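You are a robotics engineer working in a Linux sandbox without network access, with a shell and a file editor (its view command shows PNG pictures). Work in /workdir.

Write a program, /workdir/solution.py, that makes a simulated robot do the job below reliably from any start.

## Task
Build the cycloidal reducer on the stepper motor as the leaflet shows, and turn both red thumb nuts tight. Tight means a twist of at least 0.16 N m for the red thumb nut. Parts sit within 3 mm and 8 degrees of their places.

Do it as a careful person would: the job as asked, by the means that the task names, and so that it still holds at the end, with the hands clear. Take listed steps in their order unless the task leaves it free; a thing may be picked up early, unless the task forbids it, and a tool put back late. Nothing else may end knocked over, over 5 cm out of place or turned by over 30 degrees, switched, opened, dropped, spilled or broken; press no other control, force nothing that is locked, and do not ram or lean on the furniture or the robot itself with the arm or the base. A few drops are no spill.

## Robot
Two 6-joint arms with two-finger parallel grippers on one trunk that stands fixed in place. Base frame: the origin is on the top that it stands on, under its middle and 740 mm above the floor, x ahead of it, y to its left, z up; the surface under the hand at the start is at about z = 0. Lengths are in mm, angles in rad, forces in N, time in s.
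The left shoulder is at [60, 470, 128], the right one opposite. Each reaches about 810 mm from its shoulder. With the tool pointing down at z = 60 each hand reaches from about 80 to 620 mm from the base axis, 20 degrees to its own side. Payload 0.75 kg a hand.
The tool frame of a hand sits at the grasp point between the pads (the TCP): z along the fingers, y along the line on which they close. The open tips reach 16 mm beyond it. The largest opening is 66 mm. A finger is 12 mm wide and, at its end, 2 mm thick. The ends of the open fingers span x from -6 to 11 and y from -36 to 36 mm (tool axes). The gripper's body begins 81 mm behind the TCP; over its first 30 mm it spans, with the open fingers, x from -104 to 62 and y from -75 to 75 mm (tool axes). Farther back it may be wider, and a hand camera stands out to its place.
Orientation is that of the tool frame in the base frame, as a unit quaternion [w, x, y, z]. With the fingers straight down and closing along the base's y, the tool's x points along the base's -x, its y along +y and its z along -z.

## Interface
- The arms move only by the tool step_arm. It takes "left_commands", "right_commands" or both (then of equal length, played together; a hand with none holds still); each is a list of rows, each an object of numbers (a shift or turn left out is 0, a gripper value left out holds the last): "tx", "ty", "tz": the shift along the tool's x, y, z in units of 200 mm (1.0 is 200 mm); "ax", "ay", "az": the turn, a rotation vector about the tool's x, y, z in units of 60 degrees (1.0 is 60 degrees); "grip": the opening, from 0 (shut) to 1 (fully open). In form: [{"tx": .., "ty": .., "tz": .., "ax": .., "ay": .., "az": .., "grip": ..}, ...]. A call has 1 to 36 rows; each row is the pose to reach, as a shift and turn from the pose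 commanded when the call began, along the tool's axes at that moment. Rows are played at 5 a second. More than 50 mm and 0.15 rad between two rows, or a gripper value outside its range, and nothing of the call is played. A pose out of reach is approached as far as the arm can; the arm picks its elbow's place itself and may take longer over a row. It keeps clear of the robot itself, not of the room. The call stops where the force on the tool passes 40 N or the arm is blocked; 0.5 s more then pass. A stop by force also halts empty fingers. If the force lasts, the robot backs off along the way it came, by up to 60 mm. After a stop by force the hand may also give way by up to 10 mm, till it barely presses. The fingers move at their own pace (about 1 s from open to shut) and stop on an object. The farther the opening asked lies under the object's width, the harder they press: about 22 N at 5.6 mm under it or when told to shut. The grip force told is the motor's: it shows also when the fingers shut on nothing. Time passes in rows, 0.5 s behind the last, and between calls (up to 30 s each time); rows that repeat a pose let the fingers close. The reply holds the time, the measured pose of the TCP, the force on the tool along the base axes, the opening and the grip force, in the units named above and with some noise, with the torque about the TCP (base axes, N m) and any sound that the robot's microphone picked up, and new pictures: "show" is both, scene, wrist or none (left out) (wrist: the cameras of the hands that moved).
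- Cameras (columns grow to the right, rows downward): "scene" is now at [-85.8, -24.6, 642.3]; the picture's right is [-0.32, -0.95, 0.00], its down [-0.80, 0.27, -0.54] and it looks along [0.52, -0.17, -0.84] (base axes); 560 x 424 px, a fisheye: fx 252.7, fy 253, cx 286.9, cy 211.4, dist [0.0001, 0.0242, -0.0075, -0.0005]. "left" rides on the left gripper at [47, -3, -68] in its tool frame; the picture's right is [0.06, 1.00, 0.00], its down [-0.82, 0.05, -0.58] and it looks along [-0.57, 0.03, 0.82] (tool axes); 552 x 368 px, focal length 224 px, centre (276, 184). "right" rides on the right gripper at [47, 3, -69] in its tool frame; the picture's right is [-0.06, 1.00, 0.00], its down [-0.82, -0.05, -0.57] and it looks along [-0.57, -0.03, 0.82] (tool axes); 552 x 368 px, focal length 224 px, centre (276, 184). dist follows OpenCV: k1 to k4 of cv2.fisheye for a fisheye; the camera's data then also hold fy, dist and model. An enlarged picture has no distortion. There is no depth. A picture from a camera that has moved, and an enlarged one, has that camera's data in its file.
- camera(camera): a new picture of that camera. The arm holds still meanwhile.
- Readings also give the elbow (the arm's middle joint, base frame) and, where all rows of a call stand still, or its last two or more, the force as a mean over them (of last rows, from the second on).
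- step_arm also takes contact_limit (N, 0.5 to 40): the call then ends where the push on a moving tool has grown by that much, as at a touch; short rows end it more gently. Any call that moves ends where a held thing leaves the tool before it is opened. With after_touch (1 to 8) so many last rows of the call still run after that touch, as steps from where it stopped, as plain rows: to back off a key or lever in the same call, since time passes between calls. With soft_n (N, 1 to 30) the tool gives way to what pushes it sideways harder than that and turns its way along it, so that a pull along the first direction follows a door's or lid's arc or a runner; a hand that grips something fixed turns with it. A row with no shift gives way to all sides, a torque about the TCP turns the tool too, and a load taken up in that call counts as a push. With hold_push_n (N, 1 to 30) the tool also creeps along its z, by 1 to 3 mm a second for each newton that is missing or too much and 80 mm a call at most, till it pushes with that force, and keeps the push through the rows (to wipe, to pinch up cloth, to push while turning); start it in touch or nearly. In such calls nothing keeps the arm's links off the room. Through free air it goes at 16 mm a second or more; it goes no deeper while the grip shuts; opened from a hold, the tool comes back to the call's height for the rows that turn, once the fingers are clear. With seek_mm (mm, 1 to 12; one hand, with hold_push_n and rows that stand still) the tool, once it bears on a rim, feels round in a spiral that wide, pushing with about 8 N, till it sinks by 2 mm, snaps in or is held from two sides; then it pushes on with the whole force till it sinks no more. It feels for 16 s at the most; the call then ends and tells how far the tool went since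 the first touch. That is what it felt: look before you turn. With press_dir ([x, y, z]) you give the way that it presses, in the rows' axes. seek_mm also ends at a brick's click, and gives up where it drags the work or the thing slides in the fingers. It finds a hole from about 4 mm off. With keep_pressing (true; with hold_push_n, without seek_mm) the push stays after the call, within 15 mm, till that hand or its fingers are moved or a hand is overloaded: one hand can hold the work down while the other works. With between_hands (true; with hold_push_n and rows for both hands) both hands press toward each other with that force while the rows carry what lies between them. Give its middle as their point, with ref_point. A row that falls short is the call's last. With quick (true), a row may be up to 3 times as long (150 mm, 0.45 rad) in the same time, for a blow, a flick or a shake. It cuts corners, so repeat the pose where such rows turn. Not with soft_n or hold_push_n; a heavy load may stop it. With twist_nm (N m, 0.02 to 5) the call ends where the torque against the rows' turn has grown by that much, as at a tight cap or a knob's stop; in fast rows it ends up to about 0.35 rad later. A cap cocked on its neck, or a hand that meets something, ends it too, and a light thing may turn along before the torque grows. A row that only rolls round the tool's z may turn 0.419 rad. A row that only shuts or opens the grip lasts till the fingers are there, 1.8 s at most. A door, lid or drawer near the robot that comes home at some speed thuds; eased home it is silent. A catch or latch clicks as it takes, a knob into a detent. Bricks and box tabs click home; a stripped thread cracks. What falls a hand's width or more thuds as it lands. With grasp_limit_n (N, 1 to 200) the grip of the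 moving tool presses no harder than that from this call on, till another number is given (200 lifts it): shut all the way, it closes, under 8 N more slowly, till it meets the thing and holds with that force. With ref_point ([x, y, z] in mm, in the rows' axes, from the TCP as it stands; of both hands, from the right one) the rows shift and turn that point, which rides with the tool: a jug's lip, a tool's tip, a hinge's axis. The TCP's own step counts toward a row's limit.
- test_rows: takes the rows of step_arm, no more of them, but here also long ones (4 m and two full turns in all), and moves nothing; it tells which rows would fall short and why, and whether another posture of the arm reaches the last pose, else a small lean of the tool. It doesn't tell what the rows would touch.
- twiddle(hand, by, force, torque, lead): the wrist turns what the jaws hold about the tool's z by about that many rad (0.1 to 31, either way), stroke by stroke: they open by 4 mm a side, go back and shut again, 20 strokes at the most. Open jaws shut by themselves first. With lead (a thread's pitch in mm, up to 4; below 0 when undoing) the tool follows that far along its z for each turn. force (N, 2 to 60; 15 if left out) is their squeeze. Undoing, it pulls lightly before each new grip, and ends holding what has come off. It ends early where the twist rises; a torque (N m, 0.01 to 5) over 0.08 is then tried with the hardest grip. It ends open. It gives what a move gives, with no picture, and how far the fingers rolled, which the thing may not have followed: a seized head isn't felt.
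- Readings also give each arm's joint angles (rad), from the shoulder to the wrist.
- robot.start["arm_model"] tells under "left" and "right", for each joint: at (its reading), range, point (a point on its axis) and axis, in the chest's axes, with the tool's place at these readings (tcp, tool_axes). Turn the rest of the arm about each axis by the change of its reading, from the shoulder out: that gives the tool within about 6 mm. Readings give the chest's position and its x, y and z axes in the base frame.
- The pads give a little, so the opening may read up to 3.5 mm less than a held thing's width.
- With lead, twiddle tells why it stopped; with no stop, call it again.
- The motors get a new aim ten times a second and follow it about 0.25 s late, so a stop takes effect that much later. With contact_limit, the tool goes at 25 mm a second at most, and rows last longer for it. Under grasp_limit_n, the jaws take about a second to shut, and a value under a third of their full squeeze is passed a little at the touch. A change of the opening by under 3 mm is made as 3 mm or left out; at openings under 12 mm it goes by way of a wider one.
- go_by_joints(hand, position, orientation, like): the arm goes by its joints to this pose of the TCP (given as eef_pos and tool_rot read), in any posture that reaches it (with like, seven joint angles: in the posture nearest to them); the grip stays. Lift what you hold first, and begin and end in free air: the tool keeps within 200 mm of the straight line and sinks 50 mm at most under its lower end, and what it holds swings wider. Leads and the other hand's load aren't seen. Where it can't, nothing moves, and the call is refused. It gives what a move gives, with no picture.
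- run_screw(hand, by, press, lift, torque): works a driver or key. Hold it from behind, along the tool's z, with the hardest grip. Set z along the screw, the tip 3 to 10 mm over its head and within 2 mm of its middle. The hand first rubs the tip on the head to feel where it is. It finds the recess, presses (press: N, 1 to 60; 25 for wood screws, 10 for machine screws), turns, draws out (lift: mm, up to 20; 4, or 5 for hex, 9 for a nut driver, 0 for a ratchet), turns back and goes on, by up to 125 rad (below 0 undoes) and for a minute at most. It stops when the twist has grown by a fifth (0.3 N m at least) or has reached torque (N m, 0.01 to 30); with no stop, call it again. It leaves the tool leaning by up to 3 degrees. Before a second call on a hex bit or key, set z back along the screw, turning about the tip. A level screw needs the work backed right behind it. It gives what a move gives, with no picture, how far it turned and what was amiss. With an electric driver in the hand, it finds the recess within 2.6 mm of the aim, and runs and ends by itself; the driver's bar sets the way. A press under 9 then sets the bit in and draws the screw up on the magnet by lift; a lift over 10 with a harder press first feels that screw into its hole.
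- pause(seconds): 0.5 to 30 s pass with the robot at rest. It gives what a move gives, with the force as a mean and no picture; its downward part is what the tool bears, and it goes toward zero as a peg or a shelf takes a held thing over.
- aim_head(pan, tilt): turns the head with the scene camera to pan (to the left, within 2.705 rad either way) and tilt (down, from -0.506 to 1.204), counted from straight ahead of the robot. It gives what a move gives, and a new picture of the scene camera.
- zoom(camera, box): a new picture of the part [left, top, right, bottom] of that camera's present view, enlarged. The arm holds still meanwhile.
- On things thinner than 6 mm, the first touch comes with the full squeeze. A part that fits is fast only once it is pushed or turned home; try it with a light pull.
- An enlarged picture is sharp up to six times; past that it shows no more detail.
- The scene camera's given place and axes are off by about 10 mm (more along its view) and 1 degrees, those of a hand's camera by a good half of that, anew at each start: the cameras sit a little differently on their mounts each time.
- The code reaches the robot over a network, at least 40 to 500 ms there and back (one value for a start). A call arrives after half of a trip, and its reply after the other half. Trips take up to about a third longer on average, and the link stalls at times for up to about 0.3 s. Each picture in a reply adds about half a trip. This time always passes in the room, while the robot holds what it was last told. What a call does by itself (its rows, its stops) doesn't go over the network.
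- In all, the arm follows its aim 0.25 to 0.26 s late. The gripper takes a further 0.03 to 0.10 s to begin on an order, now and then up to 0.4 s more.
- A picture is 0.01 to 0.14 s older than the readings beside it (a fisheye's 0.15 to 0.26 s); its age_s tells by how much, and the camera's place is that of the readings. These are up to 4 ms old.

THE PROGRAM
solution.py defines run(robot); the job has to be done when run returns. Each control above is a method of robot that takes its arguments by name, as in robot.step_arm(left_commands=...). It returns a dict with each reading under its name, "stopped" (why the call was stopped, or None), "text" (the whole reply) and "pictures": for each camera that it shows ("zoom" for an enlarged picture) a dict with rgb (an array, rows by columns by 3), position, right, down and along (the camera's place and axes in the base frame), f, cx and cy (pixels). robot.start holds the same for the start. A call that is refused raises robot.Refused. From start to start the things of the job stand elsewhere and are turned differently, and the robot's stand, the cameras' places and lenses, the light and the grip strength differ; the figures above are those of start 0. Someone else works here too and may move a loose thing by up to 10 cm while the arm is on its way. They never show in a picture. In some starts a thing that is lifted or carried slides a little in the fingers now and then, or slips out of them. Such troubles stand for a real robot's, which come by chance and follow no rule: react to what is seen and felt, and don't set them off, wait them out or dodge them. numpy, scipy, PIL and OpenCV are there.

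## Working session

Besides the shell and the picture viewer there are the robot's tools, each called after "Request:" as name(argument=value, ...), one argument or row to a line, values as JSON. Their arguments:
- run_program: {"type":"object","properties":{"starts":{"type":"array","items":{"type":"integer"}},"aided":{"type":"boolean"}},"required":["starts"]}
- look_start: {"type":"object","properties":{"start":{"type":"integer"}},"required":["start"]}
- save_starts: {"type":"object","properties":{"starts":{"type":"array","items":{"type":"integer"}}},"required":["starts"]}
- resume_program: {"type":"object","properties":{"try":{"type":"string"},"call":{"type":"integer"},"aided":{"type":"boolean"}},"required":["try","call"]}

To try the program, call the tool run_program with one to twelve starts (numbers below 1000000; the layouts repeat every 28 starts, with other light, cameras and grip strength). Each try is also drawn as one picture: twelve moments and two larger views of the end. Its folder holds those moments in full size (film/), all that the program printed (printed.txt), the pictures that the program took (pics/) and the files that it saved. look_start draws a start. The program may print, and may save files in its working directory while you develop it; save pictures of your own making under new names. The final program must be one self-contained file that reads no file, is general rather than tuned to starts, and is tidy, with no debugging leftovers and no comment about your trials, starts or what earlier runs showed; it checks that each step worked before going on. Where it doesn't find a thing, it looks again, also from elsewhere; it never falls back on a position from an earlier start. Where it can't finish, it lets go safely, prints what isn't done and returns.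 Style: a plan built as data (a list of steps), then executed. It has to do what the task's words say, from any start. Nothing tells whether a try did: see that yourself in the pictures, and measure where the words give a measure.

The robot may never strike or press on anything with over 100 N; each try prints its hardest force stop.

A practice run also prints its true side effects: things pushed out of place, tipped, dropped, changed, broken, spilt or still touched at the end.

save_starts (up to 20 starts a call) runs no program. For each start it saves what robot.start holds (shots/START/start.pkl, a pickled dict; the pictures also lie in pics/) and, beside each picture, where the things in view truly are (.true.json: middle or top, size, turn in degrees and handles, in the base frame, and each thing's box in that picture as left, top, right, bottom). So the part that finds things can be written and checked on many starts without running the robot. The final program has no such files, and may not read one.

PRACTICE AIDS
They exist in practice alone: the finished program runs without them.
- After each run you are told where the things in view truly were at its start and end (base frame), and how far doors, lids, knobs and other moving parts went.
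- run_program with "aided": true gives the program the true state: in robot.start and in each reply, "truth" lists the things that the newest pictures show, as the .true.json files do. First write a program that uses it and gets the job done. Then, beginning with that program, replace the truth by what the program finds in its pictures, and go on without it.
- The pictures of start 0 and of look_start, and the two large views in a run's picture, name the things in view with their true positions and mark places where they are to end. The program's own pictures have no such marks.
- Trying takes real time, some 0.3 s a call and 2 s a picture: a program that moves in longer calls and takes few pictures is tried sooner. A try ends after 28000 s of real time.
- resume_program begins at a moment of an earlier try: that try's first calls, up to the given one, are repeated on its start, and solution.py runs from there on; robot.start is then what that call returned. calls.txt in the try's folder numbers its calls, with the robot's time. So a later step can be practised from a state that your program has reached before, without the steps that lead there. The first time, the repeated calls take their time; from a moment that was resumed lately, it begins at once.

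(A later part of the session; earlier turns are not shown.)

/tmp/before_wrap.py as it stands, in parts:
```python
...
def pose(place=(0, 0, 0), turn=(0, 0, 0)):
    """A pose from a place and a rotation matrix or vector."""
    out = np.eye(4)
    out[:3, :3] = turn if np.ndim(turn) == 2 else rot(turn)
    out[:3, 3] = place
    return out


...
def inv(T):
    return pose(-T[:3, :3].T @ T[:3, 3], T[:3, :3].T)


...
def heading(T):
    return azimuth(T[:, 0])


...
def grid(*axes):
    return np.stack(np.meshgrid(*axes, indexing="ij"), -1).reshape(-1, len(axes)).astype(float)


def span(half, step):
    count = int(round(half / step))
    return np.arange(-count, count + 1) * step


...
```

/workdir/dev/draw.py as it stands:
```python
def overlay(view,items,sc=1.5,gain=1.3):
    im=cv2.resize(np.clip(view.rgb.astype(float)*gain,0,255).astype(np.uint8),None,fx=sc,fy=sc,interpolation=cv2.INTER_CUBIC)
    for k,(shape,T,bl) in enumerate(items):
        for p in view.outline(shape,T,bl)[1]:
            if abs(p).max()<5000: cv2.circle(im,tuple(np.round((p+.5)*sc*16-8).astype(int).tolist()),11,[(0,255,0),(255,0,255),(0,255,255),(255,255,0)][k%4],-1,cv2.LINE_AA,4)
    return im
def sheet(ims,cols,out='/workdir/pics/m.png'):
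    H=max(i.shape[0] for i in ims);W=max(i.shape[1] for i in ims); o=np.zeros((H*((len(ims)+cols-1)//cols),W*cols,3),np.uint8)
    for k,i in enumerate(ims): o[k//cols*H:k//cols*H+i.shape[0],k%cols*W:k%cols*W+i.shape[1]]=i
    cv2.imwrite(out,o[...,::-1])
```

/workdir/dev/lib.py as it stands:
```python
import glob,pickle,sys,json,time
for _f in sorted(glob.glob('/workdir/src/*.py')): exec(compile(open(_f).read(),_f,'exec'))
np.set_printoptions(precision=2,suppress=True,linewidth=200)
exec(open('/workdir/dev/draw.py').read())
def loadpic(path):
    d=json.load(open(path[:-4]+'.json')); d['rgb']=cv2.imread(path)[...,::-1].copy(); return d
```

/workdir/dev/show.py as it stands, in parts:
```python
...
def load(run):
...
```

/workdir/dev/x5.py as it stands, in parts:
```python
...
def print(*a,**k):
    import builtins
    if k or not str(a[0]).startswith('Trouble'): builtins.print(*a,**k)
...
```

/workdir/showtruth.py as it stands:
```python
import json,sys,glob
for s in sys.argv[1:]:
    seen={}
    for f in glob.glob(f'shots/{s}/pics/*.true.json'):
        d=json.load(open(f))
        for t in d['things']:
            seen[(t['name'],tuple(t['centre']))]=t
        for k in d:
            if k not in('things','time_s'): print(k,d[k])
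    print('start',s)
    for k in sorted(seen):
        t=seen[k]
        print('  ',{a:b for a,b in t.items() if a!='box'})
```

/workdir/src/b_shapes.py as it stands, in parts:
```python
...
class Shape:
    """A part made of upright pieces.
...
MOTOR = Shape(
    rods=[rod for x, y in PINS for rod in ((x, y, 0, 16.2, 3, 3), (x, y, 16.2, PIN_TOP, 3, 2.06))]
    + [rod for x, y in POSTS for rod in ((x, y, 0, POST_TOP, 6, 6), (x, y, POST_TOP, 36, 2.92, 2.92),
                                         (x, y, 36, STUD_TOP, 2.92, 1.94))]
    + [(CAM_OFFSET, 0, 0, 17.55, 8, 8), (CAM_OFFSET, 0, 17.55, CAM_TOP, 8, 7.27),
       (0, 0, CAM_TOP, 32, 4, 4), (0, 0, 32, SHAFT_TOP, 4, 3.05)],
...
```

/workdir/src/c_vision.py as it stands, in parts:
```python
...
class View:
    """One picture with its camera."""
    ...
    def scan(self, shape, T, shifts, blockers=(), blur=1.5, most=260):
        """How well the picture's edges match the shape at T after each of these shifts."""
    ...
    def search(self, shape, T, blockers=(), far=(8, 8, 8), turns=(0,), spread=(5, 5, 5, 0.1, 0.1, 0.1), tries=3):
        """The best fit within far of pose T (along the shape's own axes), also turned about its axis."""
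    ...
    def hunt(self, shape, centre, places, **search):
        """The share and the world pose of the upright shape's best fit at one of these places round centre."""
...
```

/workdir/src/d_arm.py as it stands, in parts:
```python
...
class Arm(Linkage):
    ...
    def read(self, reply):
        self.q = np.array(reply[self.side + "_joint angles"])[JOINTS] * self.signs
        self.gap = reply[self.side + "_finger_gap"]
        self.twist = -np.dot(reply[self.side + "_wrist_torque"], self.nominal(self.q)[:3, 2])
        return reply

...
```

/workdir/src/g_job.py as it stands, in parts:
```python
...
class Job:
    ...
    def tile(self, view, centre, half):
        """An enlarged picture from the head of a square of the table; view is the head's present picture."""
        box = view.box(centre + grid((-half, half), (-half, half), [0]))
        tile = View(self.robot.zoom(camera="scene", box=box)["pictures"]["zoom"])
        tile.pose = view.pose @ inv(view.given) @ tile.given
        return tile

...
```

View /workdir/runs/040_start17/film.png

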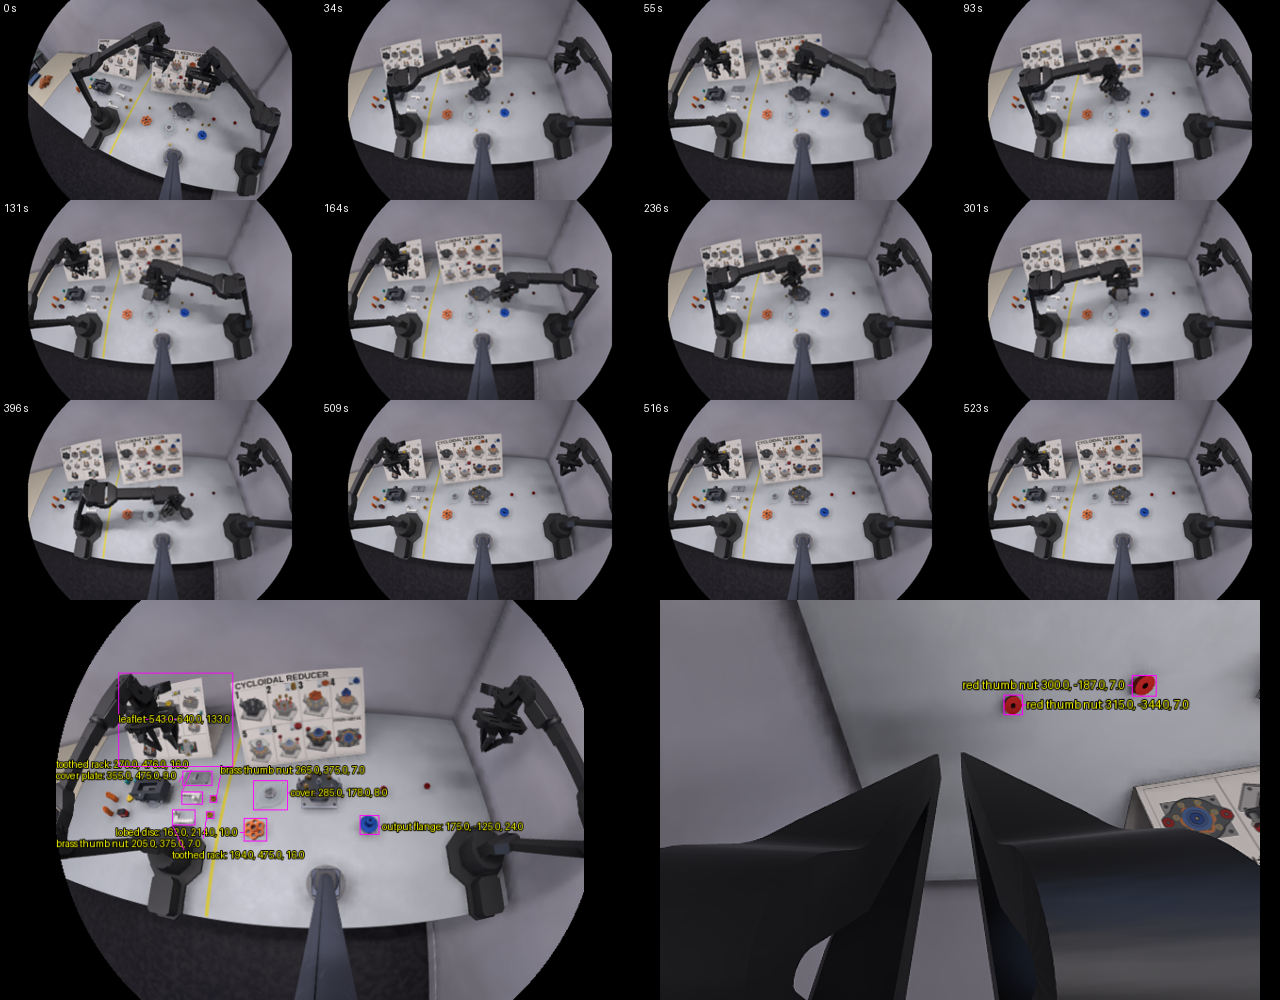

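Request:
save_starts(
  starts=[14,15,16,17,18,19,20,21,22,23],
)

```text
shots/14: start.pkl, pics/000_scene.true.json, pics/000_right.true.json, pics/000_left.true.json
shots/15: start.pkl, pics/000_scene.true.json, pics/000_right.true.json, pics/000_left.true.json
shots/16: start.pkl, pics/000_scene.true.json, pics/000_right.true.json, pics/000_left.true.json
shots/17: start.pkl, pics/000_scene.true.json, pics/000_right.true.json, pics/000_left.true.json
shots/18: start.pkl, pics/000_scene.true.json, pics/000_right.true.json, pics/000_left.true.json
shots/19: start.pkl, pics/000_scene.true.json, pics/000_right.true.json, pics/000_left.true.json
shots/20: start.pkl, pics/000_scene.true.json, pics/000_right.true.json, pics/000_left.true.json
shots/21: start.pkl, pics/000_scene.true.json, pics/000_right.true.json, pics/000_left.true.json
shots/22: start.pkl, pics/000_scene.true.json, pics/000_right.true.json, pics/000_left.true.json
shots/23: start.pkl, pics/000_scene.true.json, pics/000_right.true.json, pics/000_left.true.json
```

```bash
cd /workdir && sed -n 195,345p runs/040_start17/calls.txt | cut -c1-170
```

```text
195 318.3 s step_arm
196 318.7 s camera
197 319.5 s zoom
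198 326.4 s step_arm
199 330.3 s step_arm
200 330.8 s camera
201 331.5 s zoom
202 333.5 s step_arm
203 333.9 s camera
204 334.6 s zoom
205 336.4 s step_arm
206 338.1 s step_arm
207 339.2 s step_arm
208 339.8 s camera
209 340.4 s zoom
210 342.5 s step_arm
211 343.6 s go_by_joints
212 345.6 s step_arm
213 351.9 s step_arm
214 357.6 s step_arm
215 358.7 s step_arm
216 359.1 s camera
217 359.7 s zoom
218 361.3 s step_arm
219 362.6 s step_arm
220 364.1 s step_arm
221 365.8 s step_arm
222 371.6 s step_arm
223 374.1 s step_arm
224 374.6 s camera
225 375.2 s zoom
226 375.8 s zoom
227 382.8 s step_arm
228 384.5 s step_arm
229 384.9 s camera
230 385.7 s zoom
231 387.5 s step_arm
232 387.9 s camera
233 388.6 s zoom
234 390.4 s step_arm
235 391.7 s step_arm
236 393.0 s step_arm
237 394.3 s step_arm
238 395.7 s step_arm
239 397.4 s step_arm
240 398.9 s step_arm
241 399.3 s camera
242 399.9 s zoom
243 404.8 s step_arm
244 405.2 s camera
245 406.0 s zoom
246 407.7 s step_arm
247 409.1 s step_arm
248 409.5 s camera
249 410.2 s zoom
250 412.3 s step_arm
251 416.0 s step_arm
252 417.3 s step_arm
253 418.8 s step_arm
254 419.2 s camera
255 420.0 s zoom
256 421.9 s step_arm
257 423.6 s step_arm
258 424.0 s camera
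259 424.8 s zoom
260 430.7 s step_arm
261 431.1 s camera
262 432.5 s zoom
263 434.9 s step_arm
264 435.3 s camera
265 436.1 s zoom
266 437.9 s step_arm
267 439.2 s step_arm
268 440.9 s step_arm
269 442.4 s step_arm
270 442.8 s camera
271 443.4 s zoom
272 450.0 s step_arm
273 452.9 s step_arm
274 453.3 s camera
275 453.9 s zoom
276 455.5 s step_arm
277 456.8 s step_arm
278 458.5 s step_arm
279 460.2 s step_arm
280 467.9 s step_arm
281 473.9 s step_arm
282 475.5 s step_arm
283 475.9 s camera
284 476.7 s zoom
285 481.1 s step_arm
286 481.6 s camera
287 482.3 s zoom
288 484.1 s step_arm
289 484.5 s camera
290 485.3 s zoom
291 487.1 s step_arm
292 488.6 s step_arm
293 489.9 s step_arm
294 491.6 s step_arm
295 492.9 s step_arm
296 494.5 s step_arm
297 496.7 s step_arm
298 497.8 s go_by_joints
299 499.3 s step_arm
300 501.2 s step_arm
301 505.5 s step_arm
302 505.9 s camera
303 506.6 s zoom
304 507.1 s zoom
305 509.1 s camera
306 509.8 s zoom
307 510.4 s zoom
308 512.3 s camera
309 512.9 s zoom
310 513.5 s zoom
311 515.5 s camera
312 516.1 s zoom
313 516.7 s zoom
314 518.7 s camera
315 519.3 s zoom
316 519.9 s zoom
317 521.9 s camera
318 522.5 s zoom
319 523.1 s zoom
```

```bash
cd /workdir && python3 showtruth.py 17 | cut -c1-220; cat > dev/t40.py <<'E'
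exec(open('/workdir/dev/lib.py').read())
# nearest roller/nut to the leaflet and to the motor in all saved starts
for s in range(24):
    seen={}
    for f in glob.glob(f'shots/{s}/pics/*.true.json'):
        for t in json.load(open(f))['things']: seen[(t['name'],tuple(t['centre']))]=t
    print(s,[(k[0][:6],k[1][:2],t.get('turn_deg',t.get('yaw_deg'))) for k,t in sorted(seen.items()) if k[0]=='leaflet' and k[1][1]<300])
E
python3 dev/t40.py
```

```text
start 17
   {'name': 'brass thumb nut', 'centre': [205.0, 375.0, 7.0], 'size': [22.0, 22.0, 13.0], 'yaw': 90.0, 'tilt': 0, 'foot_top_z': [0.0, 13.0]}
   {'name': 'brass thumb nut', 'centre': [265.0, 375.0, 7.0], 'size': [22.0, 22.0, 13.0], 'yaw': 90.0, 'tilt': 0, 'foot_top_z': [0.0, 13.0]}
   {'name': 'cover', 'centre': [160.0, 71.0, 8.0], 'size': [134.0, 94.0, 16.0], 'yaw': 178.0, 'tilt': 0, 'foot_top_z': [0.0, 16.0]}
   {'name': 'cover plate', 'centre': [355.0, 475.0, 9.0], 'size': [52.0, 114.0, 17.0], 'yaw': -2.0, 'tilt': 0, 'foot_top_z': [0.0, 17.0]}
   {'name': 'leaflet', 'centre': [513.0, 82.0, 133.0], 'size': [420.0, 193.0, 265.0], 'yaw': -81.0, 'tilt': 0, 'foot_top_z': [0.0, 265.0]}
   {'name': 'lobed disc', 'centre': [162.0, 214.0, 10.0], 'size': [61.0, 68.0, 20.0], 'yaw': 92.0, 'tilt': 0, 'foot_top_z': [0.0, 20.0]}
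   {'name': 'output flange', 'centre': [170.0, -126.0, 24.0], 'size': [54.0, 54.0, 47.0], 'yaw': -10.0, 'tilt': 0, 'foot_top_z': [0.0, 47.0]}
   {'name': 'red thumb nut', 'centre': [300.0, -187.0, 7.0], 'size': [22.0, 22.0, 13.0], 'yaw': 101.0, 'tilt': 0, 'foot_top_z': [0.0, 13.0]}
   {'name': 'red thumb nut', 'centre': [315.0, -344.0, 7.0], 'size': [22.0, 22.0, 13.0], 'yaw': -6.0, 'tilt': 0, 'foot_top_z': [0.0, 13.0]}
   {'name': 'roller', 'centre': [240.0, -118.0, 8.0], 'size': [13.0, 13.0, 16.0], 'yaw': -89.0, 'tilt': 0, 'foot_top_z': [0.0, 16.0]}
   {'name': 'roller', 'centre': [250.0, -160.0, 8.0], 'size': [13.0, 13.0, 16.0], 'yaw': -73.0, 'tilt': 0, 'foot_top_z': [0.0, 16.0]}
   {'name': 'roller', 'centre': [250.0, 227.0, 8.0], 'size': [13.0, 13.0, 16.0], 'yaw': -41.0, 'tilt': 0, 'foot_top_z': [0.0, 16.0]}
   {'name': 'roller', 'centre': [288.0, 104.0, 8.0], 'size': [13.0, 13.0, 16.0], 'yaw': -70.0, 'tilt': 0, 'foot_top_z': [0.0, 16.0]}
   {'name': 'roller', 'centre': [339.0, 64.0, 8.0], 'size': [13.0, 13.0, 16.0], 'yaw': 140.0, 'tilt': 0, 'foot_top_z': [0.0, 16.0]}
   {'name': 'toothed rack', 'centre': [194.0, 475.0, 16.0], 'size': [83.0, 41.0, 32.0], 'yaw': -87.0, 'tilt': 0, 'foot_top_z': [0.0, 32.0]}
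   {'name': 'toothed rack', 'centre': [270.0, 476.0, 16.0], 'size': [83.0, 41.0, 32.0], 'yaw': 86.0, 'tilt': 0, 'foot_top_z': [0.0, 32.0]}
0 [('leafle', (552.0, -62.0), None)]
1 [('leafle', (567.0, 36.0), None)]
2 [('leafle', (548.0, -13.0), None)]
3 [('leafle', (566.0, 38.0), None)]
4 [('leafle', (611.0, -36.0), None)]
5 []
6 [('leafle', (577.0, -52.0), None)]
7 [('leafle', (609.0, -80.0), None)]
8 [('leafle', (557.0, -19.0), None)]
9 [('leafle', (566.0, 53.0), None)]
10 [('leafle', (568.0, 52.0), None)]
11 [('leafle', (601.0, -61.0), None)]
12 [('leafle', (562.0, 83.0), None)]
13 [('leafle', (545.0, -49.0), None)]
14 [('leafle', (574.0, 82.0), None)]
15 [('leafle', (613.0, 29.0), None)]
16 [('leafle', (562.0, -71.0), None)]
17 [('leafle', (513.0, 82.0), None)]
18 [('leafle', (556.0, -138.0), None)]
19 [('leafle', (544.0, -57.0), None)]
20 [('leafle', (600.0, -12.0), None)]
21 [('leafle', (590.0, -197.0), None)]
22 [('leafle', (556.0, 45.0), None)]
23 [('leafle', (615.0, -4.0), None)]
```

```bash
cd /workdir && python3 mont.py 2 1.0 runs/040_start17/pics/005_zoom.png runs/040_start17/pics/007_zoom.png $(ls runs/040_start17/pics/*_zoom.png | tail -2); cat mont.py
```

```text
import sys
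from PIL import Image, ImageDraw
def mont(files,out,cols=3,scale=1.0):
    ims=[Image.open(f).convert('RGB') for f in files]
    ims=[m.resize((int(m.width*scale),int(m.height*scale)),Image.LANCZOS) for m in ims]
    W=max(m.width for m in ims);H=max(m.height for m in ims)
    rows=(len(ims)+cols-1)//cols
    o=Image.new('RGB',(W*cols,H*rows))
    d=ImageDraw.Draw(o)
    for i,m in enumerate(ims):
        o.paste(m,((i%cols)*W,(i//cols)*H)); d.text(((i%cols)*W+3,(i//cols)*H+3),files[i].split('/')[-1],fill=(255,255,0))
    o.save(out)
if __name__=='__main__':
    mont(sys.argv[3:],'pics/m.png',int(sys.argv[1]),float(sys.argv[2]))
```

View /workdir/pics/m.png

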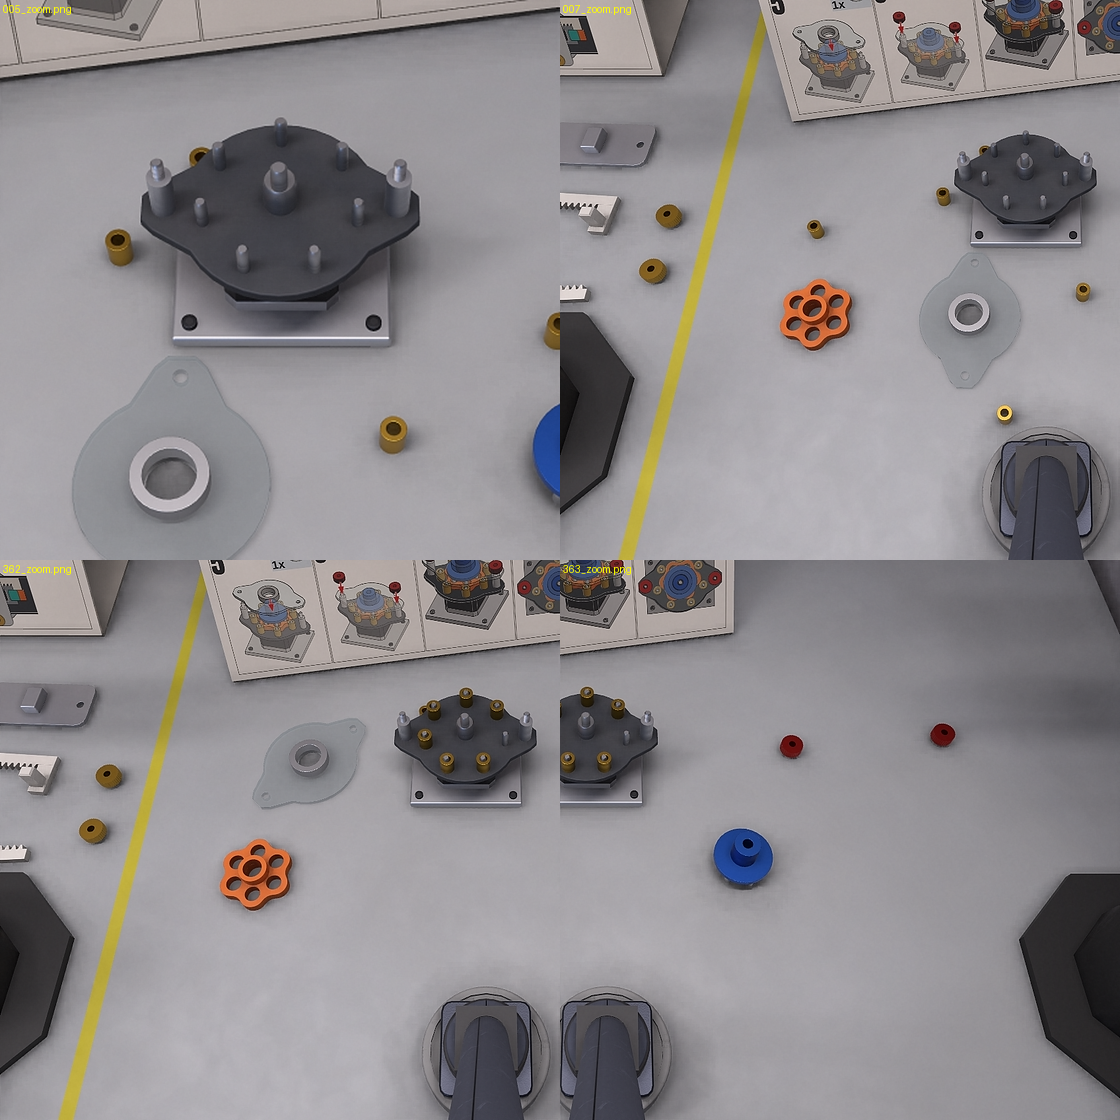

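```bash
cd /workdir && cat dev/draw.py; sed -n 1,207p src/c_vision.py
```

```text
def overlay(view,items,sc=1.5,gain=1.3):
    im=cv2.resize(np.clip(view.rgb.astype(float)*gain,0,255).astype(np.uint8),None,fx=sc,fy=sc,interpolation=cv2.INTER_CUBIC)
    for k,(shape,T,bl) in enumerate(items):
        for p in view.outline(shape,T,bl)[1]:
            if abs(p).max()<5000: cv2.circle(im,tuple(np.round((p+.5)*sc*16-8).astype(int).tolist()),11,[(0,255,0),(255,0,255),(0,255,255),(255,255,0)][k%4],-1,cv2.LINE_AA,4)
    return im
def sheet(ims,cols,out='/workdir/pics/m.png'):
    H=max(i.shape[0] for i in ims);W=max(i.shape[1] for i in ims); o=np.zeros((H*((len(ims)+cols-1)//cols),W*cols,3),np.uint8)
    for k,i in enumerate(ims): o[k//cols*H:k//cols*H+i.shape[0],k%cols*W:k%cols*W+i.shape[1]]=i
    cv2.imwrite(out,o[...,::-1])

# ---------------------------------------------------------------- pictures

class View:
    """One picture with its camera."""

    def __init__(self, picture):
        self.picture = picture
        self.rgb = np.asarray(picture["rgb"])
        axes = np.c_[picture["right"], picture["down"], picture["along"]]
        self.given = self.pose = pose(picture["position"], Rotation.from_matrix(axes).as_matrix())
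        self.f = picture["f"]
        self.centre = np.array([picture["cx"], picture["cy"]]) - 0.5
        self.size = np.array(self.rgb.shape[1::-1])
        self.tone = self.rgb.astype(np.float32)
        self.fields, self.colours = {}, None

    def project(self, points):
        """Pixels of points in the camera's frame."""
        flat = points[..., :2] / np.maximum(points[..., 2:], 1e-3)
        if self.picture.get("model") == "fisheye":
            radius = np.linalg.norm(flat, axis=-1, keepdims=True) + 1e-9
            angle = np.arctan(radius)
            flat = flat / radius * angle * np.polyval([*self.picture["dist"][::-1], 1], angle ** 2)
        return flat * self.f + self.centre

    def rays(self, pixels):
        flat = (np.asarray(pixels, float) - self.centre) / self.f
        return np.concatenate([flat, np.ones_like(flat[..., :1])], -1)

    def shows(self, pixels, border=3):
        return ((pixels > border) & (pixels < self.size - 1 - border)).all(-1)

    def box(self, points, aspect=1.0, most=6.0):
        """A box, enlarged at most so many times, round these points of the world."""
        pixels = self.project(carry(inv(self.pose), points)) + 0.5
        half = max(np.ptp(pixels[:, 0]) / aspect, np.ptp(pixels[:, 1]), self.size[1] / most) / 2 * np.array([aspect, 1])
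        middle = (pixels.min(0) + pixels.max(0)) / 2
        return np.round(np.r_[np.maximum(middle - half, 0), np.minimum(middle + half, self.size)]).astype(int).tolist()

    def patches(self, hues, least_colour=0.42, bodies=()):
        """The pixels of each strongly coloured patch whose hue, in degrees, lies in this range.

        What lies within one of the bodies, each given by its corners in the world, is left out.
        """
        if self.colours is None:
            smooth = cv2.GaussianBlur(self.tone, (0, 0), 1.0)
            light = smooth.sum(2)
            white = np.median(smooth[light >= np.median(light)], 0)
            self.colours = cv2.split(cv2.cvtColor(smooth / white, cv2.COLOR_RGB2HSV))
        hue, colour, value = self.colours
        mask = ((hue - hues[0]) % 360 < hues[1] - hues[0]) & (colour > least_colour) & (value > 0.15)
        mask = mask.astype(np.uint8)
        for corners in bodies:
            pixels = np.round(self.project(carry(inv(self.pose), corners)).clip(-9999, 9999)).astype(np.int32)
            cv2.fillConvexPoly(mask, cv2.convexHull(pixels), 0)
        count, labels = cv2.connectedComponents(cv2.morphologyEx(mask, cv2.MORPH_OPEN, np.ones((2, 2))))
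        return [np.argwhere(labels == label)[:, ::-1] - 0.5 for label in range(1, count)]

    def ground(self, pixels, height=0.0):
        """Where the lines of sight through these pixels reach this height."""
        rays = self.rays(pixels) @ self.pose[:3, :3].T
        return self.pose[:3, 3] + rays * (height - self.pose[2, 3]) / np.minimum(rays[..., 2:], -1e-3)

    def field(self, blur):
        """How clearly an edge runs through each pixel, with its doubled angle, as two channels."""
        if blur not in self.fields:
            smooth = cv2.GaussianBlur(self.tone, (0, 0), 1.0)
            gx, gy = cv2.Sobel(smooth, -1, 1, 0) / 8, cv2.Sobel(smooth, -1, 0, 1) / 8
            xx, yy, xy = (gx * gx).sum(2), (gy * gy).sum(2), (gx * gy).sum(2)
            field = np.dstack([xx - yy, 2 * xy]) / (xx + yy + 6 * np.median(xx + yy) + 0.5)[..., None]
            self.fields[blur] = cv2.GaussianBlur(field, (0, 0), blur)
        return self.fields[blur]

    def outline(self, shape, T, blockers=()):
        """The shape's edge points in sight at pose T, with their pixels and their normals in the picture."""
        points, directions = shape.edges(inv(T)[:3, 3])
        seen = np.ones(len(points), bool)
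        for body, B, margin in blockers:
            seen &= ~body.hides(carry(inv(B) @ T, points), inv(B)[:3, 3], margin)
        points, directions = points[seen], directions[seen]
        pixels = self.project(carry(T, points))
        along = unit(self.project(carry(T, points + 0.01 * directions)) - pixels)
        return points, pixels, np.c_[along[:, 1], -along[:, 0]]

    def scan(self, shape, T, shifts, blockers=(), blur=1.5, most=260):
        """How well the picture's edges match the shape at T after each of these shifts."""
        points, _, normals = self.outline(shape, T, blockers)
        every = max(1, len(points) // most)
        points, normals = carry(T, points[::every]), normals[::every]
        doubled = np.c_[normals[:, 0] ** 2 - normals[:, 1] ** 2, 2 * normals[:, 0] * normals[:, 1]].astype(np.float32)
        scores = np.zeros(len(shifts))
        for first in range(0, len(shifts) if len(points) else 0, 4000):
            pixels = self.project(points + shifts[first:first + 4000, None]).astype(np.float32)
            found = cv2.remap(self.field(blur), pixels, None, cv2.INTER_LINEAR)
            scores[first:first + 4000] = (found * doubled).sum(2).mean(1)
        return scores

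    def nearest_edges(self, pixels, normals, reach):
        """For each pixel, how far along its normal an edge lies, and how clear that edge is (0 to 1)."""
        steps = np.arange(-reach - 1, reach + 1.01, 0.5)
        line = pixels[:, None] + steps[:, None] * normals[:, None]
        across = np.c_[-normals[:, 1], normals[:, 0]][:, None]
        profile = np.mean([cv2.remap(self.tone, (line + k * across).astype(np.float32), None, cv2.INTER_LINEAR,
                                     borderMode=cv2.BORDER_REPLICATE) for k in (-1.5, -0.5, 0.5, 1.5)], 0)
        slope, steps = np.linalg.norm(profile[:, 4:] - profile[:, :-4], axis=2), steps[2:-2]
        peak = np.zeros(slope.shape, bool)
        peak[:, 1:-1] = (slope[:, 1:-1] >= slope[:, 2:]) & (slope[:, 1:-1] > slope[:, :-2])
        merit = peak * slope ** 0.7 * np.exp(-0.5 * (steps / (0.6 * reach)) ** 2)
        best, row = np.clip(merit.argmax(1), 1, len(steps) - 2), np.arange(len(pixels))
        before, at, after = slope[row, best - 1], slope[row, best], slope[row, best + 1]
        offset = steps[best] + 0.25 * np.clip((before - after) / np.minimum(before - 2 * at + after, -1e-6), -2, 2)
        return offset, np.clip((at - 4) / 14, 0, 1) * peak[row, best]

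    def fit(self, shape, T, blockers=(), spread=(5, 5, 5, 0.1, 0.1, 0.1), reaches=(7, 5, 3.5, 2.5, 2, 2), prior=None):
        """Moves the shape from pose T onto the picture's edges.

        spread tells how far the pose may be from the prior one, along and about the shape's own axes.
        """
        prior = T if prior is None else prior
        stiffness = np.diag(1 / np.square(spread))
        for reach in reaches:
            points, pixels, normals = self.outline(shape, T, blockers)
            inside = self.shows(pixels)
            if inside.sum() < 12:
                return Fit(T, 0.0, 0, np.diag(np.square(spread)))
            points, pixels, normals = points[inside], pixels[inside], normals[inside]
            offset, clarity = self.nearest_edges(pixels, normals, reach)
            goal = pixels + offset[:, None] * normals
            for _ in range(3):
                seen = carry(T, points)
                miss = ((self.project(seen) - goal) * normals).sum(1)
                pull = np.c_[normals, -(normals * seen[:, :2]).sum(1) / seen[:, 2]] * (self.f / seen[:, 2:]) @ T[:3, :3]
                jacobian = np.c_[pull, np.cross(points, pull)]
                weight = clarity / (1 + (miss / (reach / 4)) ** 2) ** 2 / (reach / 3) ** 2
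                away = inv(prior) @ T
                information = jacobian.T @ (jacobian * weight[:, None]) + stiffness
                step = -np.linalg.solve(information, jacobian.T @ (weight * miss)
                                        + stiffness @ np.r_[away[:3, 3], rotvec(away)])
                T = T @ pose(step[:3], step[3:])
        hits = (np.minimum(clarity * 3, 1) * (abs(miss) < 0.9)).sum()
        return Fit(T, hits / len(points), hits, np.linalg.inv(information))

    def search(self, shape, T, blockers=(), far=(8, 8, 8), turns=(0,), spread=(5, 5, 5, 0.1, 0.1, 0.1), tries=3):
        """The best fit within far of pose T (along the shape's own axes), also turned about its axis."""
        step = max(2.5 * T[2, 3] / self.f, max(far) / 16)
        blur = round(max(1.5, 0.6 * step * self.f / T[2, 3]), 0)
        sight = unit(T[:3, 3])
        axes = swing(UP, sight)
        reach = np.linalg.norm(axes.T @ T[:3, :3] * far, axis=1)
        shifts = grid(span(reach[0], step), span(reach[1], step), span(reach[2], 2.5 * step)) @ axes.T
        shifts = shifts[(np.square(shifts @ T[:3, :3] / (np.array(far) + step)).sum(1)) <= 1]
        starts = []
        for turn in turns:
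            scores = self.scan(shape, T @ spin(turn), shifts, blockers, blur)
            for _ in range(tries):
                best = scores.argmax()
                starts.append((scores[best], pose(shifts[best]) @ T @ spin(turn)))
                scores[np.linalg.norm(shifts - shifts[best], axis=1) < 3.5 * step] = -1
        starts.sort(key=lambda start: -start[0])
        fits = [self.fit(shape, S, blockers, spread) for _, S in starts[:tries]]
        return max(fits, key=Fit.worth)

    def hunt(self, shape, centre, places, **search):
        """The share and the world pose of the upright shape's best fit at one of these places round centre."""
        camera, fits = inv(self.pose), []
        scores = self.scan(shape, camera @ pose(centre), (places - centre) @ camera[:3, :3].T, blur=2.0, most=130)
        for _ in range(4):
            place = places[scores.argmax()]
            scores[np.linalg.norm(places - place, axis=1) < 30] = -1
            fits.append(self.search(shape, camera @ pose(place), tries=1, **search))
        best = max(fits, key=lambda fit: fit.share)
        return best.share, self.pose @ best.T

    def overlap(self, shape, T, patch):
        """Shifts the shape from pose T onto a patch of pixels; returns their overlap (0 to 1) and the pose."""
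        pixels = self.project(carry(T, shape.corners))
        shift = (patch.min(0) + patch.max(0) - pixels.min(0) - pixels.max(0)) / 2
        hulls = [cv2.convexHull(points.astype(np.float32)) for points in (pixels + shift, patch)]
        common = cv2.intersectConvexConvex(*hulls)[0]
        return common / (sum(map(cv2.contourArea, hulls)) - common), pose((*shift * T[2, 3] / self.f, 0)) @ T

    def rummage(self, shape, starts, blockers, patch):
        """The best fit from the rough poses that match best the picture's edges or the shape's patch of colour."""
        def by_edges(T):
            scores = self.scan(shape, T, shifts, blur=round(1 + pixels / 40), most=90)
            return scores.max(), pose(shifts[scores.argmax()]) @ T

        size = np.linalg.norm(np.ptp(shape.corners, axis=0)[1:])
        shifts = grid(span(0.4, 0.05), span(0.4, 0.05), [0]) * size @ swing(UP, unit(starts[0][:3, 3])).T
        pixels = size * self.f / starts[0][2, 3]
        matches = [map(by_edges, starts), [self.overlap(shape, T, patch) for T in starts if patch is not None]]
        fits = [self.fit(shape, T, blockers, (size / 3,) * 3 + (0.3,) * 3,
                         reaches=(*np.linspace(3 + pixels / coarseness, 4, 5), 3, 2.5, 2, 2))
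                for found, coarseness in zip(matches, (12, 40))
                for _, T in sorted(found, key=lambda match: -match[0])[:16]]
        return max(fits, key=Fit.worth)


class Fit:
    """A pose in the camera's frame, the share and number of edge points that agree, and its covariance."""

    def __init__(self, T, share, hits, covariance):
        self.T, self.share, self.hits, self.covariance = T, share, hits, covariance

    def worth(self):
        return self.hits * self.share
```

```bash
cd /workdir && cat > dev/t41.py <<'E'
exec(open('/workdir/dev/lib.py').read())
ims=[]
doubt = dict(far=(12, 12, 35), turns=span(0.2, 0.1), spread=(10, 10, 10, 0.02, 0.02, 0.1))
for s in (17,14,19,21):
    F='/workdir/runs/040_start%d/pics/'%s
    wide=View(loadpic(F+'004_zoom.png')); tile=View(loadpic(F+'005_zoom.png'))
    centre=np.array([300,0,60.]); places=centre+grid(span(130,3),span(180,3),[0])
    guess=wide.hunt(MOTOR,centre,places,**doubt)[1]
    fit=tile.search(MOTOR,inv(tile.pose)@pose(guess[:3,3]),**doubt)
    print(s,(tile.pose@fit.T)[:3,3],heading(tile.pose@fit.T))
    best=[]
    for half in np.arange(44,56,.5):
      for z in np.arange(-62,-46,1.):
        sh=Shape(lines=[((-half,-half,z),(-half,half,z)),((-half,-half,z),(-10,-half,z)),((-half,half,z),(-10,half,z))],pitch=1)
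        best.append((tile.scan(sh,fit.T,np.zeros((1,3)),blur=0.6)[0],half,z))
    print(sorted(best)[::-1][:5])
    half,z=50,-54
    sh=Shape(lines=[((-half,-half,z),(-half,half,z)),((-half,-half,z),(half,-half,z)),((-half,half,z),(half,half,z)),((-half,-half,-60),(-half,half,-60))],pitch=2)
    ims.append(overlay(tile,[(MOTOR,fit.T,()),(sh,fit.T,())],sc=1.2,gain=1))
sheet(ims,2)
E
python3 dev/t41.py
```

```text
17 [295.93  20.68  52.23] -0.0024255505494611804
[(np.float64(0.8582045435905457), np.float64(53.0), np.float64(-47.0)), (np.float64(0.8259668350219727), np.float64(53.5), np.float64(-47.0)), (np.float64(0.8035598993301392), np.float64(53.0), np.float64(-48.0)), (np.float64(0.770611047744751), np.float64(52.5), np.float64(-47.0)), (np.float64(0.7383240461349487), np.float64(53.5), np.float64(-48.0))]
14 [339.78  24.99  53.11] 0.0036588551584879744
[(np.float64(0.827558696269989), np.float64(53.5), np.float64(-47.0)), (np.float64(0.825064480304718), np.float64(53.0), np.float64(-48.0)), (np.float64(0.8207753300666809), np.float64(53.5), np.float64(-48.0)), (np.float64(0.793727457523346), np.float64(53.0), np.float64(-49.0)), (np.float64(0.7913325428962708), np.float64(53.0), np.float64(-47.0))]
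19 [276.34  22.15  52.37] -0.007890750073958869
[(np.float64(0.8346784710884094), np.float64(53.0), np.float64(-47.0)), (np.float64(0.8167707324028015), np.float64(53.5), np.float64(-47.0)), (np.float64(0.7916960716247559), np.float64(53.0), np.float64(-48.0)), (np.float64(0.7680577039718628), np.float64(53.5), np.float64(-48.0)), (np.float64(0.750770092010498), np.float64(52.5), np.float64(-47.0))]
21 [318.27 -70.46  68.02] 0.0012629771363108877
[(np.float64(0.6909273862838745), np.float64(53.0), np.float64(-47.0)), (np.float64(0.6864076852798462), np.float64(53.0), np.float64(-48.0)), (np.float64(0.6750958561897278), np.float64(52.5), np.float64(-48.0)), (np.float64(0.6427386403083801), np.float64(52.5), np.float64(-49.0)), (np.float64(0.6370523571968079), np.float64(53.5), np.float64(-47.0))]
```

View /workdir/pics/m.png

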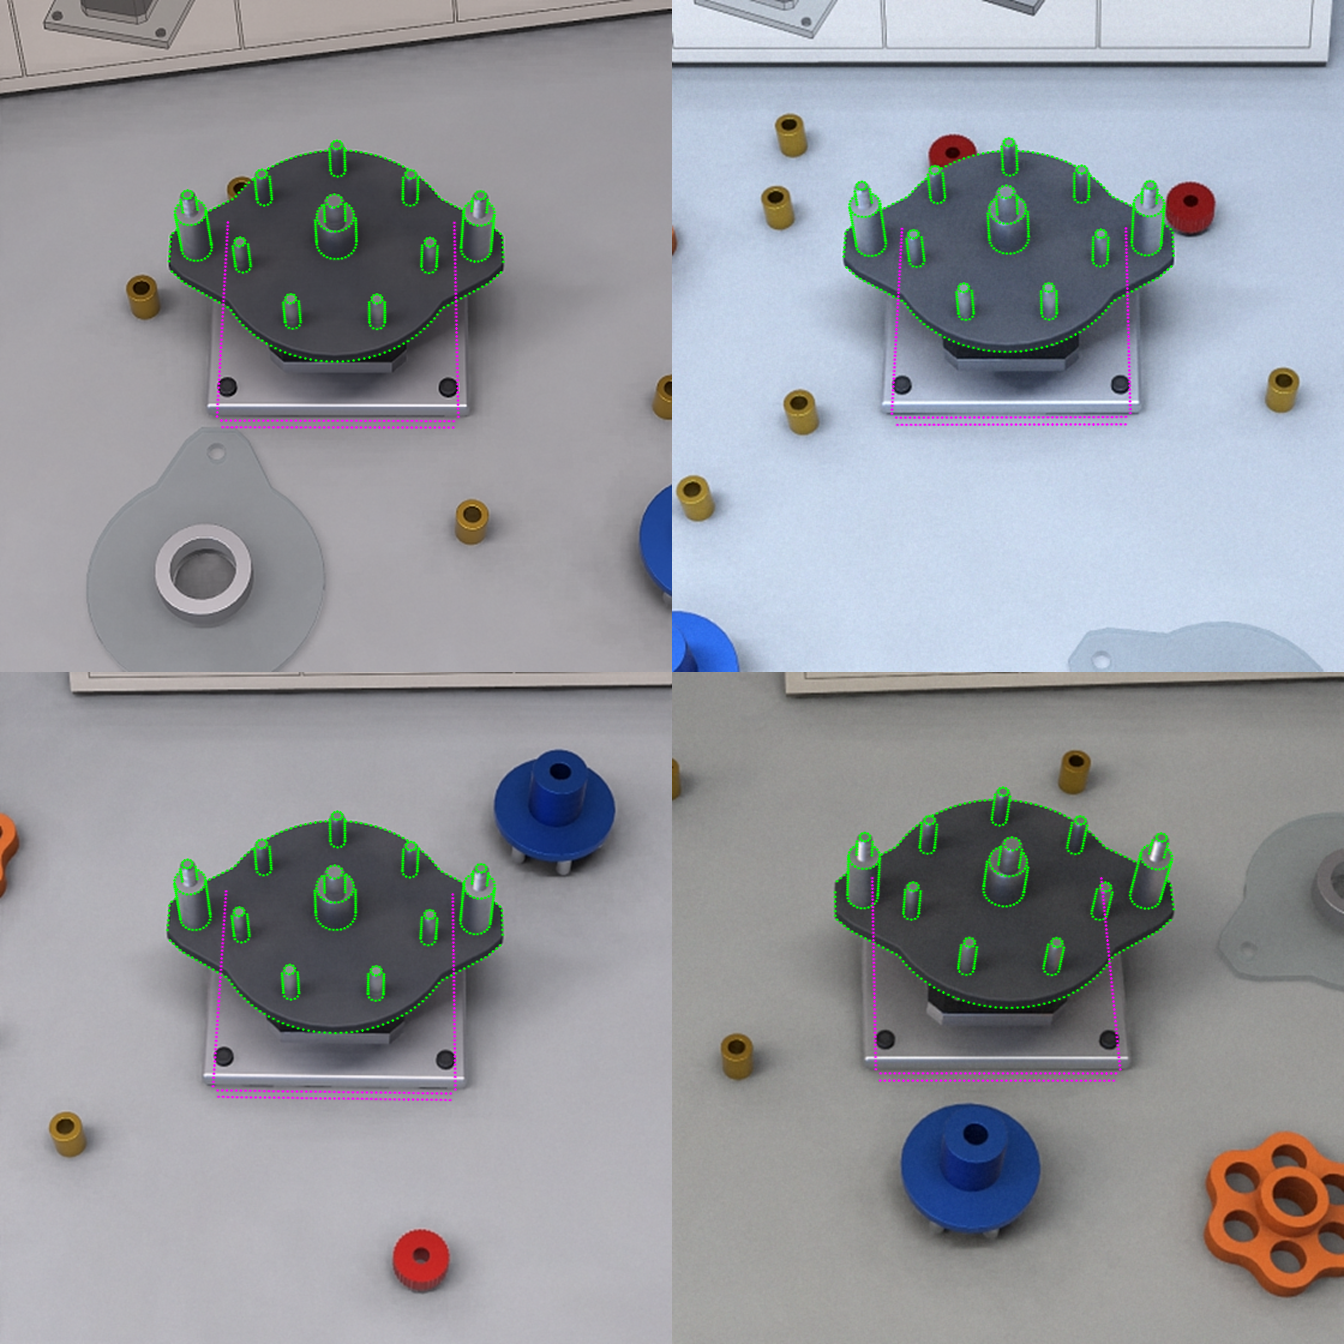

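```bash
cd /workdir && cat > dev/t42.py <<'E'
exec(open('/workdir/dev/lib.py').read())
ims=[];views=[]
doubt = dict(far=(12, 12, 35), turns=span(0.2, 0.1), spread=(10, 10, 10, 0.02, 0.02, 0.1))
for s in (17,14,19,21):
    F='/workdir/runs/040_start%d/pics/'%s
    wide=View(loadpic(F+'004_zoom.png')); tile=View(loadpic(F+'005_zoom.png'))
    centre=np.array([300,0,60.]); places=centre+grid(span(130,3),span(180,3),[0])
    guess=wide.hunt(MOTOR,centre,places,**doubt)[1]
    fit=tile.search(MOTOR,inv(tile.pose)@pose(guess[:3,3]),**doubt)
    views.append((tile,fit.T))
    M=tile.pose@fit.T; M=pose((*M[:2,3],60))
    if s in (17,):
      for f in sorted(glob.glob(F+'*_left.png')+glob.glob(F+'*_right.png'))[3:60]:
        v=View(loadpic(f))
        if np.linalg.norm(v.pose[:2,3]-M[:2,3])>150: continue
        ft=v.search(MOTOR,inv(v.pose)@M,far=(35,35,25),spread=(35,35,35,.09,.09,.09),tries=5)
        if ft.share>.55: views.append((v,ft.T)); print(f[-14:],ft.share,inv(ft.T)[:3,3])
def rect(hx,hy,z): 
    c=[(-hx,-hy,z),(hx,-hy,z),(hx,hy,z),(-hx,hy,z)]
    return Shape(lines=[(c[i],c[i-1]) for i in range(4)],pitch=2)
for v,T in views[:1]+views[4::4][:8]:
    ims.append(overlay(v,[(rect(45,55,-54),T,[(MOTOR,T,0)]),(rect(45,55,-60),T,[(MOTOR,T,0)])],sc=0.9,gain=1.3))
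sheet(ims,3)
E
python3 dev/t42.py
```

```text
s/013_left.png 0.8168715 [ -6.89  42.66 226.68]
s/015_left.png 0.8041158 [-56.27   4.91 196.83]
s/020_left.png 0.79275763 [ 20.1   61.7  197.37]
s/023_left.png 0.79256374 [-29.06  39.18 171.73]
/029_right.png 0.8263593 [-20.31 -46.28 214.71]
/031_right.png 0.8265511 [ 21.03 -59.59 188.84]
/036_right.png 0.84927374 [-54.88  -6.85 187.7 ]
/039_right.png 0.8383236 [-24.42 -39.15 162.64]
s/059_left.png 0.7972756 [-24.2   -6.76 123.22]
s/062_left.png 0.77673393 [-25.9   -9.06 116.15]
s/069_left.png 0.63734996 [-26.59  -7.9   94.9 ]
s/073_left.png 0.8205749 [-28.46  -6.75 117.96]
/093_right.png 0.8663198 [  7.58  -2.08 115.41]
/096_right.png 0.80853 [  6.8   -1.88 107.57]
/102_right.png 0.7693455 [ 6.49 -0.78 85.95]
/106_right.png 0.8377974 [  5.5   -2.09 109.58]
/124_right.png 0.5505416 [ -7.85  -6.04 118.43]
s/147_left.png 0.6574282 [-106.07   -4.86   62.34]
s/151_left.png 0.5976739 [-137.47   -6.11   70.85]
s/156_left.png 0.57775205 [-90.98 -12.12  37.1 ]
s/161_left.png 0.7223016 [ -3.85 -10.03 123.72]
s/177_left.png 0.72041756 [ -6.1   -5.01 119.06]
s/218_left.png 0.77704394 [ 15.68  -8.77 121.94]
s/221_left.png 0.7718223 [ 13.9   -9.21 113.37]
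s/227_left.png 0.7352606 [ 14.12 -10.28  90.94]
s/232_left.png 0.8141105 [ 13.94  -9.82 117.24]
s/284_left.png 0.58183104 [ 19.07  17.77 122.84]
s/288_left.png 0.5887474 [ 16.04  17.87 116.52]
```

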